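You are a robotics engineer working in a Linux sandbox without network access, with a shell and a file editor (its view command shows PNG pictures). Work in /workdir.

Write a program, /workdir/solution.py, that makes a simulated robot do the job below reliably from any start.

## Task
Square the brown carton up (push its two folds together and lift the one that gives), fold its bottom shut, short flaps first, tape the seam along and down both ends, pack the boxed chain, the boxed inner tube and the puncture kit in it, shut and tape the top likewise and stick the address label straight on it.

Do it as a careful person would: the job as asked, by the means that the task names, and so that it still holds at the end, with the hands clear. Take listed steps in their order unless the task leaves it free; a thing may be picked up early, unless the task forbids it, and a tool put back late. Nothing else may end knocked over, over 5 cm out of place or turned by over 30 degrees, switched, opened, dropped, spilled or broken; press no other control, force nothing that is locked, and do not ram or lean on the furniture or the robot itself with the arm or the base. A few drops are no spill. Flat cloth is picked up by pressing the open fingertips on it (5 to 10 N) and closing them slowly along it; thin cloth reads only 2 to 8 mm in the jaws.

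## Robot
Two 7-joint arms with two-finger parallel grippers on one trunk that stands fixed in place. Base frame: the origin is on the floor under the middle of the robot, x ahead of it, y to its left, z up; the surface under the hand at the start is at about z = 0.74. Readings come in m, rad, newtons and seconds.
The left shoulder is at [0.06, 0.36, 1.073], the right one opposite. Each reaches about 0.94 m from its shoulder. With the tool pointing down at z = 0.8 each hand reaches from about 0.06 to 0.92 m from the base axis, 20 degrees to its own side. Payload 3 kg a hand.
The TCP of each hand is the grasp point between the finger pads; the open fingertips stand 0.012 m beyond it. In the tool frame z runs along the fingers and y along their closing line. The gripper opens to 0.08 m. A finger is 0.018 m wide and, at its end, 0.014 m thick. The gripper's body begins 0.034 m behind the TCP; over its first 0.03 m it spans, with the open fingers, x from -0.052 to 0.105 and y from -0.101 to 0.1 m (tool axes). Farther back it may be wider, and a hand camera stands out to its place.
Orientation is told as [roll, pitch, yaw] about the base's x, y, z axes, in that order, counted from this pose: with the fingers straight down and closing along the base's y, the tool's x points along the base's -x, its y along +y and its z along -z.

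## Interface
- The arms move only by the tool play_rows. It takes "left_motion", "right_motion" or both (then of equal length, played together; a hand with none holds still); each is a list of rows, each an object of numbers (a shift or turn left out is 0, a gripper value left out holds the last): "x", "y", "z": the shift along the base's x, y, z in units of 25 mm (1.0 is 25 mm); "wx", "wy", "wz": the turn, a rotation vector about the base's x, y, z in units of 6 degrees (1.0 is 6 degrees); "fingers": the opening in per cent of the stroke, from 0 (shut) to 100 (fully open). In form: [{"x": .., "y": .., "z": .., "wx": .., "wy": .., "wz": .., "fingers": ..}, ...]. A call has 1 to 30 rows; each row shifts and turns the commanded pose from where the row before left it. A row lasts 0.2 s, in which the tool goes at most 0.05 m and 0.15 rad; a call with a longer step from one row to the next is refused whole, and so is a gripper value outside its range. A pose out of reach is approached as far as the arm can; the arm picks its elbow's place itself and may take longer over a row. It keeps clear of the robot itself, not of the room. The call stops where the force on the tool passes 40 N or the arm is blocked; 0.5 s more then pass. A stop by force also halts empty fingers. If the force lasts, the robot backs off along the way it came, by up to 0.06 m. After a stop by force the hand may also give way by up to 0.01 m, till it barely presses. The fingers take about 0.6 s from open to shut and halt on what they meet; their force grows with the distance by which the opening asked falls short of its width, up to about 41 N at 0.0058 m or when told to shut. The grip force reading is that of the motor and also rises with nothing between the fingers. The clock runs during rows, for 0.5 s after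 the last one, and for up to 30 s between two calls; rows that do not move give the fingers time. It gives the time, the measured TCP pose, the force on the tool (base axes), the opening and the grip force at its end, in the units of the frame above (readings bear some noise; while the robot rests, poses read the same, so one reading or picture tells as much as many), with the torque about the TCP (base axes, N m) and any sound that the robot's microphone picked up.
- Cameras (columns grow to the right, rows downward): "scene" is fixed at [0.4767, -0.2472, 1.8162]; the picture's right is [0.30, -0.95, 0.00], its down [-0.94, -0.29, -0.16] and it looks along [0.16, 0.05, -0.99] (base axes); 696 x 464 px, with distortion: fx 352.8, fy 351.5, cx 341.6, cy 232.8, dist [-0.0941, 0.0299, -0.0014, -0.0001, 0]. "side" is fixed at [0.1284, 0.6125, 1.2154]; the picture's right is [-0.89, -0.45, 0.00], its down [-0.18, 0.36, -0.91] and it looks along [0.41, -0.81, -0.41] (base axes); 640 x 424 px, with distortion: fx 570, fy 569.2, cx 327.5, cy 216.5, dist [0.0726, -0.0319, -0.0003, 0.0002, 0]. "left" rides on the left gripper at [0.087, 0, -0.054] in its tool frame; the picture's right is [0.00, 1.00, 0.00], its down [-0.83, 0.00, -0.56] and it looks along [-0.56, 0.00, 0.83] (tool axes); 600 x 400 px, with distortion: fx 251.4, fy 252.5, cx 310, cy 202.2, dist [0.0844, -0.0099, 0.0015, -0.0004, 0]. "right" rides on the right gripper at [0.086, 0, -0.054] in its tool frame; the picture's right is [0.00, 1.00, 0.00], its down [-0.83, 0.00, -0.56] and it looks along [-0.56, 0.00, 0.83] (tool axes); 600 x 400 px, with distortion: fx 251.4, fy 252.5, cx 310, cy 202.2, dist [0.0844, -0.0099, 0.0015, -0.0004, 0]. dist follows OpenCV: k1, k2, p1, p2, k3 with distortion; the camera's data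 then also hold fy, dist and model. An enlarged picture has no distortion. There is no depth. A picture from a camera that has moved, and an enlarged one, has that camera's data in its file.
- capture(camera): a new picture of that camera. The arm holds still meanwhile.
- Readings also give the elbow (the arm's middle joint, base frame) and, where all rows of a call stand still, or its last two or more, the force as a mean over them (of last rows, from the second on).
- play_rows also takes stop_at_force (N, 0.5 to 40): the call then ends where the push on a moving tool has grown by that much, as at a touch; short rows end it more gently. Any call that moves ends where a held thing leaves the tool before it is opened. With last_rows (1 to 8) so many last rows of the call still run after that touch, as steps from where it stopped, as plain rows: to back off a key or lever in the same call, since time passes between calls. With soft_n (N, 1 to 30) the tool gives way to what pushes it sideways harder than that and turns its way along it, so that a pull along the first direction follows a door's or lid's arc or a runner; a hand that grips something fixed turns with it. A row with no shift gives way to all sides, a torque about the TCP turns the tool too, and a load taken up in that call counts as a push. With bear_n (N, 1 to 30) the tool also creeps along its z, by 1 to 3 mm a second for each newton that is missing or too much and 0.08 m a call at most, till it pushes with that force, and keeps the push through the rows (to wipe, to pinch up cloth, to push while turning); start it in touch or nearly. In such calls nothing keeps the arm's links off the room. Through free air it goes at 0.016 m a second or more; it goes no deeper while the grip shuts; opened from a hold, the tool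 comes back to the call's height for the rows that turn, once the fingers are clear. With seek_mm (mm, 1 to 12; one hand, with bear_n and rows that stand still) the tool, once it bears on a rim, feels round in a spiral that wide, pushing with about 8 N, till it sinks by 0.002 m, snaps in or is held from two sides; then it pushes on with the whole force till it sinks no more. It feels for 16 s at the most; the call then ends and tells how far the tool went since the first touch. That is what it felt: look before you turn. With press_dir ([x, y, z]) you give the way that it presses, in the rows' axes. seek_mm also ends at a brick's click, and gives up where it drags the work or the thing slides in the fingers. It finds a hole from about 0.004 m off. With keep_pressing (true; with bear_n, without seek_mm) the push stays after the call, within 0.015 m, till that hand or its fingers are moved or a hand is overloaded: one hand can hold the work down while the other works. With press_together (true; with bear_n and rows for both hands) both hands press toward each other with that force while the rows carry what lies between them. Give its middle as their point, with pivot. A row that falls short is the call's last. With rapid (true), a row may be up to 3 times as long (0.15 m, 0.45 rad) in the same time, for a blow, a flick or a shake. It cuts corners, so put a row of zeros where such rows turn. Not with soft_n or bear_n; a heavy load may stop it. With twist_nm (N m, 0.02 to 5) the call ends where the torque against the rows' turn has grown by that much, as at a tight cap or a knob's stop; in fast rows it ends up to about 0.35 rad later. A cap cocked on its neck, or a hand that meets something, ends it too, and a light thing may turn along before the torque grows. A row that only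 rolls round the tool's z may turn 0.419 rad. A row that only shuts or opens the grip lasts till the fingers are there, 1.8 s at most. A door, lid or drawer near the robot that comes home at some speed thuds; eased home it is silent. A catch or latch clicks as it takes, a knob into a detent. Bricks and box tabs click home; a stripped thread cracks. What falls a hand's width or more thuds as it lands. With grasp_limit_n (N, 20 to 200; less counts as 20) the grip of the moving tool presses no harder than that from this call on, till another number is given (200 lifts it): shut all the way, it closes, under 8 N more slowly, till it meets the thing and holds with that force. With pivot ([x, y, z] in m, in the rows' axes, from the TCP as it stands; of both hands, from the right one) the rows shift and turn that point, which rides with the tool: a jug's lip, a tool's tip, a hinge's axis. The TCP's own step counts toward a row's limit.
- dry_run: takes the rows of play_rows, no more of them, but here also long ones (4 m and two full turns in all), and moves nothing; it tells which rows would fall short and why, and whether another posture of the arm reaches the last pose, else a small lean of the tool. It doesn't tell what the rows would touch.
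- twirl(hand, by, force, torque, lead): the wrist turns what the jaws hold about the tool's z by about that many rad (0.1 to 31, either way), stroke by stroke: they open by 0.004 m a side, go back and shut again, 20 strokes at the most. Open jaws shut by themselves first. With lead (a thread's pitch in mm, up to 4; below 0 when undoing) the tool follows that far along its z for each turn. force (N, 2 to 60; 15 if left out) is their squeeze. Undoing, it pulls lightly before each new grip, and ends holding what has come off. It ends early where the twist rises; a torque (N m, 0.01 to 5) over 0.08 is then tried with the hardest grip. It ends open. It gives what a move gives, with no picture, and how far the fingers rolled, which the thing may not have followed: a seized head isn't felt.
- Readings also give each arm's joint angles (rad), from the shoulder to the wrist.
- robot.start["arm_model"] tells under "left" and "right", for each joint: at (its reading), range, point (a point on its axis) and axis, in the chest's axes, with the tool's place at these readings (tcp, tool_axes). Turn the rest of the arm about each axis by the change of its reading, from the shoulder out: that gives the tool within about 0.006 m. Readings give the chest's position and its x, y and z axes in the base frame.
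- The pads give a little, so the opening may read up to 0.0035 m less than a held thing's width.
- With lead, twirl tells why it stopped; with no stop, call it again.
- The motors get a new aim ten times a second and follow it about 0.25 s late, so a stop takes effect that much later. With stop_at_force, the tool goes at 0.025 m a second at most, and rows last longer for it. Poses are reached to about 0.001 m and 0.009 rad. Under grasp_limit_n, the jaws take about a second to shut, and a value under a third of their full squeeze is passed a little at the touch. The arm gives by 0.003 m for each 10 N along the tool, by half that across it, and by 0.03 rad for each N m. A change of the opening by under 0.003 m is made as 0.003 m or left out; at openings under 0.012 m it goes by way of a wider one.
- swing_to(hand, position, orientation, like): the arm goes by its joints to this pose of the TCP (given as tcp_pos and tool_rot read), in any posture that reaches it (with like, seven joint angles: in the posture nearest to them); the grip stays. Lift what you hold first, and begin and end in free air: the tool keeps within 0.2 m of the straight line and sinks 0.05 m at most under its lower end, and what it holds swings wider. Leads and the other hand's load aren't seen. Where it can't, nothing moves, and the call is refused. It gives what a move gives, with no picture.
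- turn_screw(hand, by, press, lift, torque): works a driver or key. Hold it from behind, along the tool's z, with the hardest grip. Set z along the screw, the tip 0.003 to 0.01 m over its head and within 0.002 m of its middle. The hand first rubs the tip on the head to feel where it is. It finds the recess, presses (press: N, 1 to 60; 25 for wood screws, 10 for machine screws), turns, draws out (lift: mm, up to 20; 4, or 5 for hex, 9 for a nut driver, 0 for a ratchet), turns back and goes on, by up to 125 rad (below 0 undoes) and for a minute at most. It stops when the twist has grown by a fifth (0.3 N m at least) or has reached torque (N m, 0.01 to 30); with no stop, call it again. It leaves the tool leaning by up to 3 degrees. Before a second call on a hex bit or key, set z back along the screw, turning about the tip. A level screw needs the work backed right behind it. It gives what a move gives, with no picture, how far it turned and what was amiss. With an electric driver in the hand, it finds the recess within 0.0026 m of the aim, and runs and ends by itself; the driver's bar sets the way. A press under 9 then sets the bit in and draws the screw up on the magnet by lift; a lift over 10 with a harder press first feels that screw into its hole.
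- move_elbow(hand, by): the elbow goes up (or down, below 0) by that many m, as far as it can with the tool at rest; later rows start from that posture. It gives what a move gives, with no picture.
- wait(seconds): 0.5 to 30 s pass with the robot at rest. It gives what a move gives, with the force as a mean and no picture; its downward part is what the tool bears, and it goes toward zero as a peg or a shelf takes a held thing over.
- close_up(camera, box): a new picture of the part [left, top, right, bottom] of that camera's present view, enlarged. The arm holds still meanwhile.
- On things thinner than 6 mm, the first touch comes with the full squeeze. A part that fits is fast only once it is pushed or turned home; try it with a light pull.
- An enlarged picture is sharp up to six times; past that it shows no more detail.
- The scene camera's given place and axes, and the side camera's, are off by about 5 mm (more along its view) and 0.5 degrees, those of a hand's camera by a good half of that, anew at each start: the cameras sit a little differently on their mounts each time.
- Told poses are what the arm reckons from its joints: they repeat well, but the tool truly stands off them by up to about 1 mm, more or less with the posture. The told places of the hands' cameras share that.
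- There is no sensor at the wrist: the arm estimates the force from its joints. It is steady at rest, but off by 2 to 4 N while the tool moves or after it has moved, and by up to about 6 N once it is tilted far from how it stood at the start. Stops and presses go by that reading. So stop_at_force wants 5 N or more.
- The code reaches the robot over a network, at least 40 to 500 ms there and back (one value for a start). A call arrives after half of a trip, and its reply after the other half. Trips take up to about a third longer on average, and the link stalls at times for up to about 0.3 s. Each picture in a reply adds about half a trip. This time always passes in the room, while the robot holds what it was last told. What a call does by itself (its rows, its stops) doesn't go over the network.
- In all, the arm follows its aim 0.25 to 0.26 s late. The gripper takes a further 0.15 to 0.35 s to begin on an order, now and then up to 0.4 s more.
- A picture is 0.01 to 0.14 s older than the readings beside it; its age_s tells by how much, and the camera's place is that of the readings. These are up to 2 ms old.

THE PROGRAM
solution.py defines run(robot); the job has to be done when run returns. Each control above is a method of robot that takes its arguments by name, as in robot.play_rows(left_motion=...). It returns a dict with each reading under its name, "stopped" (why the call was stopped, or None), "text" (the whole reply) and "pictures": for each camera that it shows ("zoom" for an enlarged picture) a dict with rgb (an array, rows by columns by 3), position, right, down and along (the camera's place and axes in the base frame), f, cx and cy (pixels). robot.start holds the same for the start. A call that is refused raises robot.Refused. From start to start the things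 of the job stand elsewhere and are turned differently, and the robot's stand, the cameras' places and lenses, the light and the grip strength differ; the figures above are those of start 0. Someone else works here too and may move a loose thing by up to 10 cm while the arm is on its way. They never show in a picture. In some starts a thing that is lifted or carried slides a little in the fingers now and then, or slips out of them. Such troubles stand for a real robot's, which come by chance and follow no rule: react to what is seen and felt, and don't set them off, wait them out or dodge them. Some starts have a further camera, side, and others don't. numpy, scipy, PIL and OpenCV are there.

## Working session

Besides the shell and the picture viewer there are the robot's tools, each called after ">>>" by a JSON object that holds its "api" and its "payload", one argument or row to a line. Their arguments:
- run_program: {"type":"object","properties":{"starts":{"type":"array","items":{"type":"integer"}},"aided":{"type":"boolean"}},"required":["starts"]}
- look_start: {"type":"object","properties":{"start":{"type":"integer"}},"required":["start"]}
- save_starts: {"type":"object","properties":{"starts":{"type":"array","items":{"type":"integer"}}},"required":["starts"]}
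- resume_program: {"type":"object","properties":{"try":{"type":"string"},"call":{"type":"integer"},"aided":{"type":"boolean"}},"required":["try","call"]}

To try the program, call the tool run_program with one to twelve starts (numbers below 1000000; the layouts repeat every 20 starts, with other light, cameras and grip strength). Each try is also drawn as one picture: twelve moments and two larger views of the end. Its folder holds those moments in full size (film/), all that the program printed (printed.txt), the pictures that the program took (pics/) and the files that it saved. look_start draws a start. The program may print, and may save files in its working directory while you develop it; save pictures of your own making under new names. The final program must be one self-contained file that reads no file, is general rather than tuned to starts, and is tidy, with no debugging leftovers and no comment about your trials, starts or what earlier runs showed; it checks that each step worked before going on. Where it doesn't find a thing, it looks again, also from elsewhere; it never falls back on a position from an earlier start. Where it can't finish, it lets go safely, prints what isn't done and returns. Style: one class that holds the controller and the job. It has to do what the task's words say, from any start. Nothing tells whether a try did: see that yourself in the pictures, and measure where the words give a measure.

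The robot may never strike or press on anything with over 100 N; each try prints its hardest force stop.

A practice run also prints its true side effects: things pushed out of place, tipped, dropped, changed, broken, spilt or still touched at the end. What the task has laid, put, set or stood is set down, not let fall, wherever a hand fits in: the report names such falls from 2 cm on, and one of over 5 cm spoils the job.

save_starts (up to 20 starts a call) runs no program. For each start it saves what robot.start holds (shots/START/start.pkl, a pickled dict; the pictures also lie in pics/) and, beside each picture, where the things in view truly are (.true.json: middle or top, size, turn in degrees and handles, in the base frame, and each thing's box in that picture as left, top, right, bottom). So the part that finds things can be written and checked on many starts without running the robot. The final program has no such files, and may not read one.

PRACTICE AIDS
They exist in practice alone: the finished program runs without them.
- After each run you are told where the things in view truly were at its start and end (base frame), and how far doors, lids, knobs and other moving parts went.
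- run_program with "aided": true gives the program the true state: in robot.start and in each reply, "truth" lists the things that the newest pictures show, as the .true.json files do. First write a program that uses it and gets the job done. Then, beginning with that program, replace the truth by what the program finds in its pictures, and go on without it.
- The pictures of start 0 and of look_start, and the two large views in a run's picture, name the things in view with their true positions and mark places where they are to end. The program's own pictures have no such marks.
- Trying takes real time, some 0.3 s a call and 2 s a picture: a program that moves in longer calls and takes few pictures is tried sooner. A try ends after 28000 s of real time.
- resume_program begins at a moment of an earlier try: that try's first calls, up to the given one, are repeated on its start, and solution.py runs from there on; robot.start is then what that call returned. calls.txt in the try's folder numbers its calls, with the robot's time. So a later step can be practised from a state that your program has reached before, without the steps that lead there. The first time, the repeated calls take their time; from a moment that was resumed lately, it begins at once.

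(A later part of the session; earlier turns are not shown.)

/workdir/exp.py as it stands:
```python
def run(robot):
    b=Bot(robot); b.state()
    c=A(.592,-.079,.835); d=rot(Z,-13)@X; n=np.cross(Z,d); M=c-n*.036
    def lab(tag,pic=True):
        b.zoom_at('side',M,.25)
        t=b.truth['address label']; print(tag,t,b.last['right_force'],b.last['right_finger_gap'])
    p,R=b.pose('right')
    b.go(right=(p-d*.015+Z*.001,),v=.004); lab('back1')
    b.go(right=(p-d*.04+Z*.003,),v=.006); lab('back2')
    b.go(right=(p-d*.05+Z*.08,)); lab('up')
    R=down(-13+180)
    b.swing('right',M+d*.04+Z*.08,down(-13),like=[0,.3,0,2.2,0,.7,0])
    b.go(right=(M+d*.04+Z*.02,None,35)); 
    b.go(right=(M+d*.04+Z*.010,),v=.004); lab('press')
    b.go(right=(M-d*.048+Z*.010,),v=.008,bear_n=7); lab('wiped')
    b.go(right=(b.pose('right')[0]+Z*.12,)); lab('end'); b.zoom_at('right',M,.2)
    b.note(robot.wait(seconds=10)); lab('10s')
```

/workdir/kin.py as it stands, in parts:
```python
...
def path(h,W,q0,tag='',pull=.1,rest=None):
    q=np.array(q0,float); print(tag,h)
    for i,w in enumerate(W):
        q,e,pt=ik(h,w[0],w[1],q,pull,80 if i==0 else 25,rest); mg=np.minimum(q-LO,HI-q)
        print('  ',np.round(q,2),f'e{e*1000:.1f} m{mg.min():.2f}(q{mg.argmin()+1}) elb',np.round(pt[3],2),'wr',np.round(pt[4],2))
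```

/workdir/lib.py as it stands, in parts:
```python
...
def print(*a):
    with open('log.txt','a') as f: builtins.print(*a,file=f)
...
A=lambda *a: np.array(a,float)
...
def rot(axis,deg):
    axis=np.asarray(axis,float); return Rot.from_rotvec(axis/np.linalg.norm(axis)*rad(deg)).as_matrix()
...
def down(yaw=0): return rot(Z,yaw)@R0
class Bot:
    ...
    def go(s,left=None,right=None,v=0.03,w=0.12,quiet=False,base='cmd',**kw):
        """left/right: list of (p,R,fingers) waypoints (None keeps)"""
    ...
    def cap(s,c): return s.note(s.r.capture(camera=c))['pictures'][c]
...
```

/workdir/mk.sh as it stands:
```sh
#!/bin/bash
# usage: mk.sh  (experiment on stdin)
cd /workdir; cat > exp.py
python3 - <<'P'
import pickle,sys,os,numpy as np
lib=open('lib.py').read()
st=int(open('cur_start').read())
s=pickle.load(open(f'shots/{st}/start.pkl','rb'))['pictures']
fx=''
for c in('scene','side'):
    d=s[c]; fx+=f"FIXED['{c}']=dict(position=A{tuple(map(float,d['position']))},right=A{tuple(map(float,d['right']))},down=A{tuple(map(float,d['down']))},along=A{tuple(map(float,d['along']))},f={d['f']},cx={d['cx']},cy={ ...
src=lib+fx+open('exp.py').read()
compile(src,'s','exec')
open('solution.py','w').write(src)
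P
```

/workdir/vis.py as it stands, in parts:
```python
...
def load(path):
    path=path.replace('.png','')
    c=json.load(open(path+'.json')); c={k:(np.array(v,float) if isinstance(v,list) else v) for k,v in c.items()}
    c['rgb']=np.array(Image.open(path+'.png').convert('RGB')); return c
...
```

View /workdir/v/a.png

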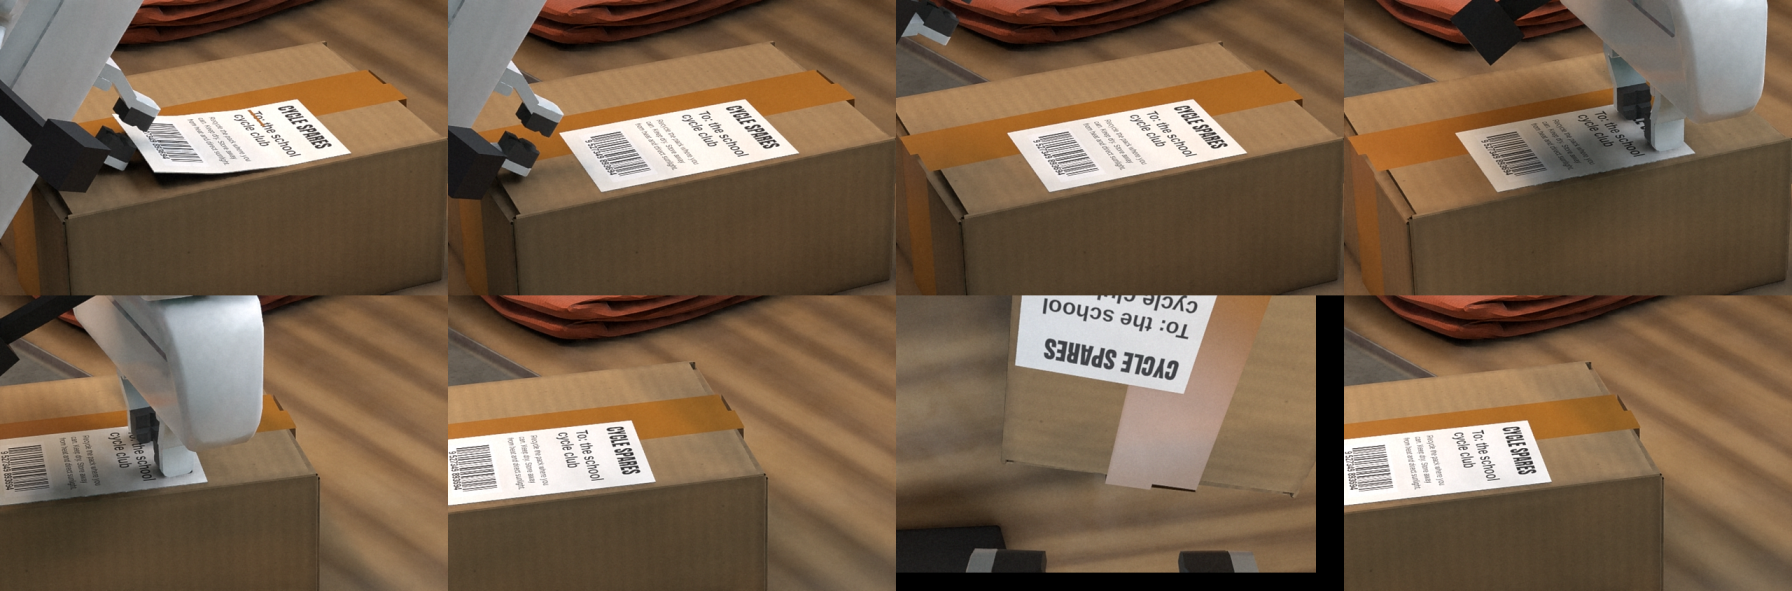

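```bash
cd /workdir
python3 - <<'E'
import pickle,numpy as np,cv2
ims=[]
for k in range(20):
    s=pickle.load(open(f'shots/{k}/start.pkl','rb')); c=s['pictures']['scene']
    print(k,np.round(c['position'],2),np.round(c['along'],2),round(c['f']),c['rgb'].shape[:2],'side' in s['pictures'] and np.round(s['pictures']['side']['position'],2),np.round(s['left_tcp_pos'],2),np.round(s['right_tcp_pos'],2),s['pictures']['left']['rgb'].shape[:2],round(s['pictures']['left']['f']))
    ims.append(cv2.resize(c['rgb'],(400,270),interpolation=cv2.INTER_AREA))
cv2.imwrite('v/a.png',np.vstack([np.hstack(ims[i:i+5]) for i in range(0,20,5)])[...,::-1])
print(cv2.__version__, s['pictures']['left'].keys())
E
```

```text
0 [ 0.48 -0.25  1.82] [ 0.16  0.05 -0.99] 353 (464, 696) [0.13 0.61 1.22] [0.63 0.16 1.  ] [ 0.41 -0.34  0.98] (400, 600) 251
1 [0.61 0.28 1.73] [ 0.12 -0.31 -0.94] 413 (464, 696) [ 0.15 -0.65  1.08] [0.52 0.23 0.98] [ 0.56 -0.2   1.08] (400, 600) 251
2 [ 0.32 -0.    1.78] [ 0.29 -0.04 -0.96] 400 (464, 696) [-0.1  -1.04  1.26] [0.61 0.22 1.  ] [ 0.48 -0.23  1.05] (400, 600) 251
3 [0.54 0.   1.82] [ 0.15 -0.06 -0.99] 385 (464, 696) [-0.01 -1.05  1.15] [0.61 0.21 1.04] [ 0.62 -0.2   1.05] (400, 600) 251
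4 [ 0.4  -0.03  1.77] [ 0.24 -0.05 -0.97] 404 (464, 696) [0.13 0.64 1.11] [0.54 0.22 1.03] [ 0.61 -0.3   1.07] (400, 600) 251
5 [0.4  0.16 1.78] [ 0.09 -0.26 -0.96] 410 (464, 696) [0.3  0.77 1.14] [0.57 0.14 1.07] [ 0.42 -0.31  1.02] (400, 600) 251
6 [ 0.6  -0.11  1.82] [ 0.14 -0.   -0.99] 360 (464, 696) [ 0.53 -0.92  1.15] [0.59 0.17 1.01] [ 0.49 -0.26  1.04] (400, 600) 251
7 [0.45 0.06 1.75] [ 0.29 -0.25 -0.92] 412 (464, 696) [0.29 1.02 1.14] [0.48 0.07 1.  ] [ 0.48 -0.28  1.04] (400, 600) 251
8 [0.47 0.28 1.83] [ 0.11 -0.27 -0.96] 422 (464, 696) [ 0.29 -0.79  1.21] [0.45 0.26 1.05] [ 0.61 -0.11  1.01] (400, 600) 251
9 [ 0.42 -0.07  1.82] [ 0.1  0.  -1. ] 411 (464, 696) [ 0.   -0.76  1.09] [0.6  0.26 1.03] [ 0.59 -0.26  1.05] (400, 600) 251
10 [ 0.53 -0.27  1.73] [ 0.2   0.26 -0.94] 542 (464, 696) [ 0.27 -0.74  1.16] [0.57 0.25 1.07] [ 0.51 -0.26  1.07] (400, 600) 251
11 [ 0.35 -0.04  1.75] [ 0.28  0.09 -0.95] 440 (464, 696) [ 0.11 -0.67  1.06] [0.6  0.28 1.  ] [ 0.66 -0.22  1.  ] (400, 600) 251
12 [ 0.42 -0.06  1.83] [ 0.12 -0.01 -0.99] 406 (464, 696) [ 0.05 -1.63  1.19] [0.61 0.13 1.01] [ 0.46 -0.29  1.01] (400, 600) 251
13 [ 0.56 -0.07  1.8 ] [ 0.12 -0.11 -0.99] 425 (464, 696) [ 0.13 -0.79  1.21] [0.53 0.18 1.06] [ 0.56 -0.37  1.09] (400, 600) 251
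14 [0.36 0.02 1.81] [ 0.29 -0.05 -0.95] 436 (464, 696) [ 0.15 -0.75  1.23] [0.6  0.26 1.  ] [ 0.6  -0.25  1.  ] (400, 600) 251
15 [ 0.53 -0.14  1.82] [ 0.09  0.   -1.  ] 396 (464, 696) [0.32 0.66 1.25] [0.6  0.12 1.07] [ 0.49 -0.33  1.06] (400, 600) 251
16 [ 0.33 -0.06  1.76] [ 0.23 -0.05 -0.97] 377 (464, 696) [0.48 0.68 1.21] [0.6  0.13 1.07] [ 0.47 -0.28  1.04] (400, 600) 251
17 [ 0.61 -0.29  1.77] [ 0.17  0.15 -0.97] 491 (464, 696) [ 0.33 -1.22  1.16] [0.57 0.14 1.05] [ 0.56 -0.29  1.02] (400, 600) 251
18 [0.77 0.26 1.78] [-0.14 -0.28 -0.95] 570 (464, 696) [ 0.03 -1.09  1.15] [0.48 0.23 1.01] [ 0.55 -0.16  1.01] (400, 600) 251
19 [ 0.6  -0.02  1.83] [ 0.09 -0.02 -1.  ] 388 (464, 696) [ 0.26 -0.71  1.27] [0.54 0.34 0.98] [ 0.65 -0.21  1.03] (400, 600) 251
4.12.0 dict_keys(['position', 'right', 'down', 'along', 'f', 'cx', 'cy', 'fy', 'dist', 'model', 'age_s', 'rgb'])
```

View /workdir/v/a.png

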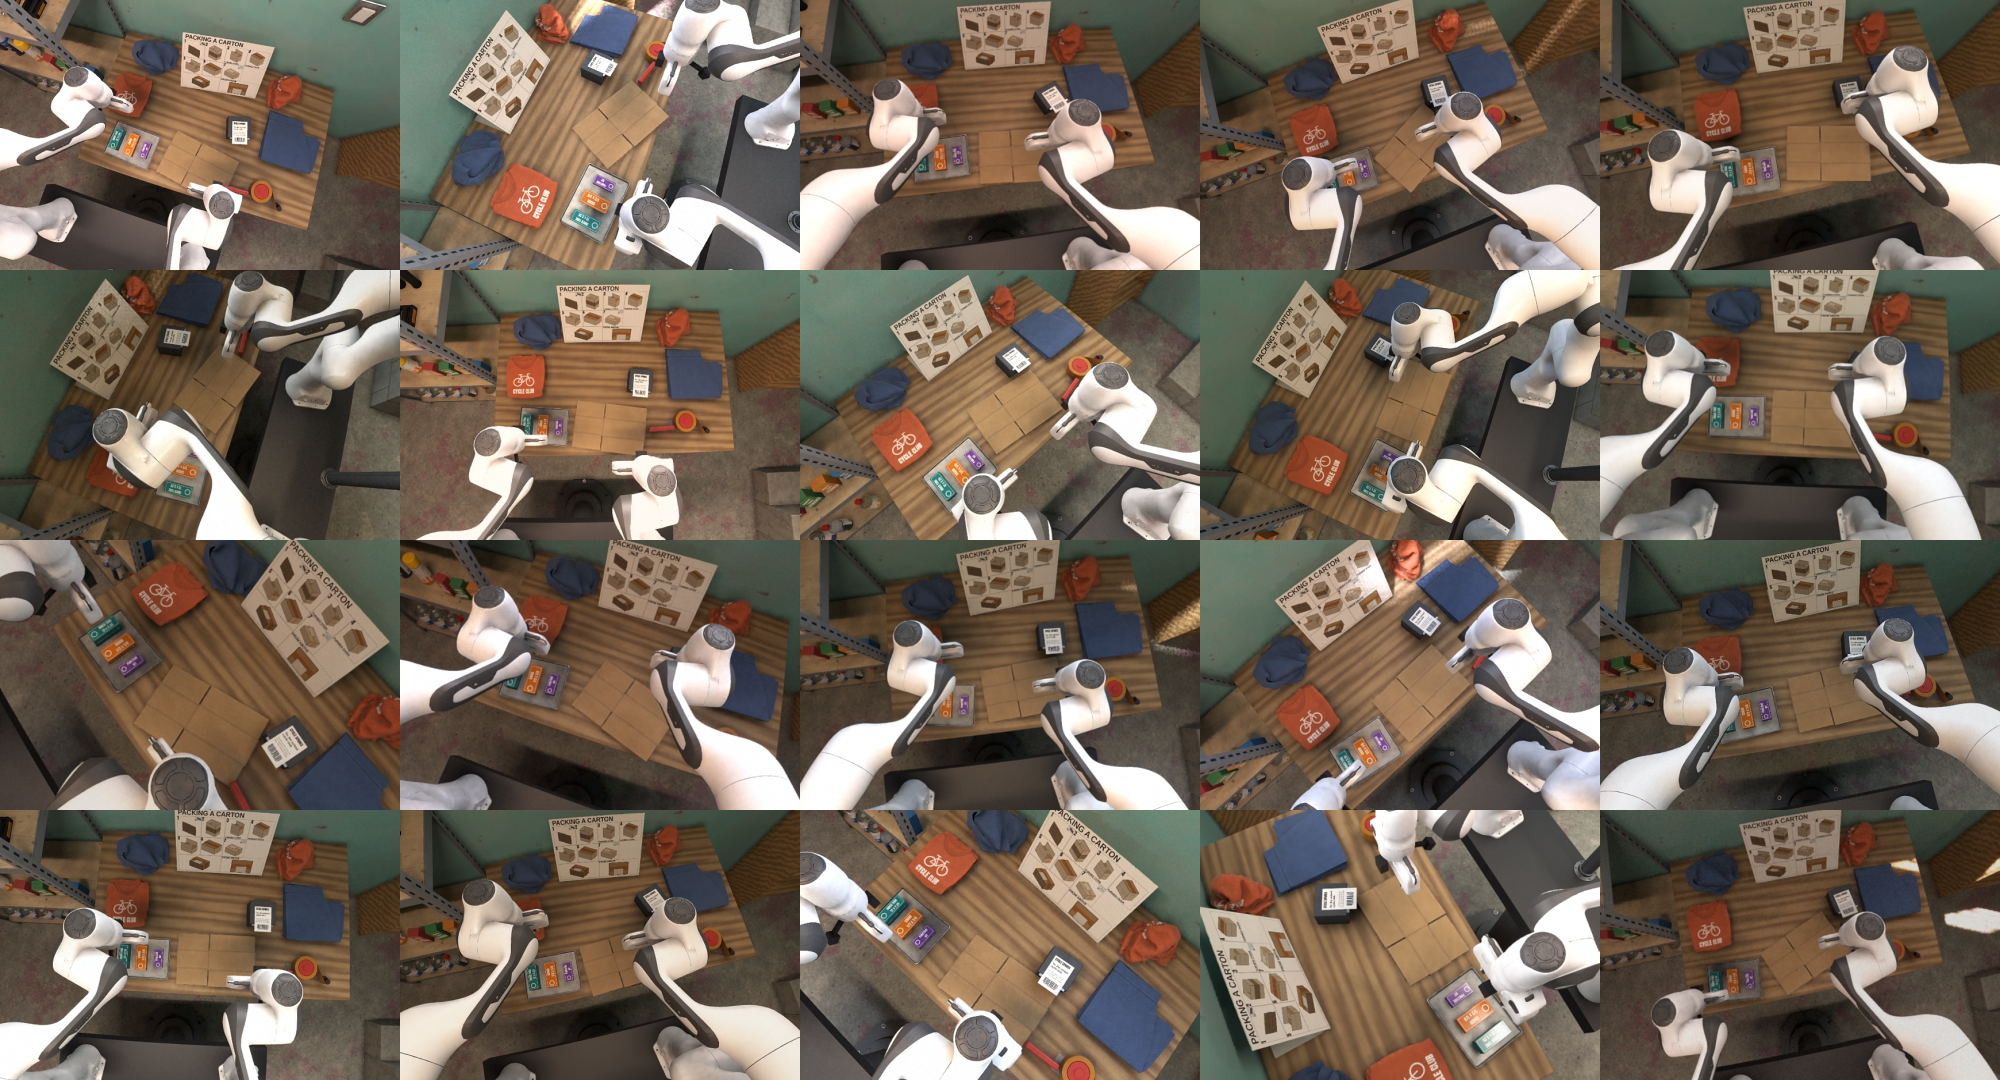

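```bash
cd /workdir; cat > t.py <<'E'
from kin import *
def view(cam,yaw,tilt):
    R=down(yaw)@rot(Y,tilt); return A(*cam)-R@A(.087,0,-.054),R
print(view((0,0,0),0,34)[1]@A(-.56,0,.83))
for h,s in(('right',-1),('left',1)):
    y0=-.13
    W=[view((.60,y0+s*.29,1.15),0,34),view((.64,y0+s*.36,1.10),-s*80,34),view((.75,y0+s*.29,1.12),-s*150,15),view((.56,y0+s*.36,1.05),-s*90,0)]
    for w in W: print(np.round(w[0],2))
    V=[]
    for a,b in zip(W,W[1:]):
        for k in(0,.5): V.append((a[0]+(b[0]-a[0])*k,Slerp([0,1],Rot.from_matrix([a[1],b[1]]))(k).as_matrix()))
    path(h,V+W[-1:],[0,.2,0,2,0,.9,0],h)
E
python3 t.py
```

```text
[ 1.30930750e-04  0.00000000e+00 -1.00124921e+00]
[ 0.64 -0.42  1.06]
[ 0.65 -0.45  1.01]
[ 0.69 -0.38  1.05]
[ 0.56 -0.4   1.  ]
right right
   [-0.05  0.55 -0.04  1.29 -0.03  1.89 -0.1 ] e0.0 m1.18(q2) elb [ 0.29 -0.38  1.3 ] wr [ 0.69 -0.41  1.28]
   [-0.02  0.44  0.02  1.54 -0.37  1.63 -0.62] e0.0 m1.28(q2) elb [ 0.27 -0.36  1.32] wr [ 0.65 -0.36  1.24]
   [-0.05  0.27  0.06  1.91 -0.66  1.17 -1.06] e0.0 m1.12(q4) elb [ 0.22 -0.36  1.36] wr [ 0.59 -0.36  1.2 ]
   [-0.13  0.18  0.13  2.01 -0.57  0.89 -1.68] e0.0 m1.03(q4) elb [ 0.2  -0.37  1.37] wr [ 0.56 -0.36  1.21]
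   [-0.24  0.17  0.23  2.   -0.24  0.77 -2.48] e0.0 m1.04(q4) elb [ 0.19 -0.37  1.37] wr [ 0.56 -0.37  1.23]
   [-0.23  0.06  0.19  2.16 -0.14  0.83 -2.04] e0.0 m0.88(q4) elb [ 0.16 -0.37  1.38] wr [ 0.52 -0.38  1.22]
   [-0.25 -0.04  0.16  2.33  0.01  0.86 -1.66] e0.0 m0.71(q4) elb [ 0.13 -0.36  1.39] wr [ 0.47 -0.39  1.2 ]
[0.64 0.16 1.06]
[0.65 0.19 1.01]
[0.69 0.12 1.05]
[0.56 0.14 1.  ]
left left
   [0.19 0.66 0.13 1.12 0.1  1.93 0.32] e0.0 m1.01(q4) elb [0.31 0.3  1.27] wr [0.69 0.19 1.27]
   [ 0.26  0.65  0.17  1.2  -0.27  1.87 -0.27] e0.0 m1.08(q2) elb [0.3  0.28 1.28] wr [0.66 0.13 1.25]
   [ 0.24  0.46  0.23  1.6  -0.57  1.5  -0.76] e0.0 m1.26(q2) elb [0.26 0.29 1.32] wr [0.6  0.12 1.21]
   [ 0.15  0.37  0.33  1.72 -0.59  1.2  -1.31] e0.0 m1.32(q4) elb [0.24 0.31 1.34] wr [0.57 0.13 1.23]
   [ 0.01  0.35  0.45  1.75 -0.44  0.96 -1.97] e0.0 m1.29(q4) elb [0.24 0.32 1.34] wr [0.57 0.15 1.24]
   [ 0.01  0.22  0.43  1.95 -0.27  0.96 -1.52] e0.0 m1.09(q4) elb [0.2  0.32 1.36] wr [0.53 0.16 1.22]
   [-0.    0.09  0.42  2.18 -0.05  0.89 -1.13] e0.0 m0.86(q4) elb [0.16 0.33 1.38] wr [0.48 0.18 1.2 ]
```

```bash
cd /workdir; ./mk.sh <<'E'
def run(robot):
    import pickle
    b=Bot(robot); T=[]
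    def view(cam,yaw,tilt):
        R=down(yaw)@rot(Y,tilt); return A(*cam)-R@A(.087,0,-.054),R
    y0=-.13
    W={h:[view((.60,y0+s*.29,1.15),0,34),view((.64,y0+s*.36,1.10),-s*80,34),view((.73,y0+s*.29,1.12),-s*150,15),view((.56,y0+s*.36,1.05),-s*90,0)] for h,s in(('right',-1),('left',1))}
    for i in range(4):
        b.go(left=W['left'][i],right=W['right'][i],v=.045,w=.14,quiet=True)
        for h in('left','right'): b.cap(h); T.append(b.last['truth'])
    pickle.dump((b.truth,T),open('truth.pkl','wb'))
E
```

```text
(no output)
```

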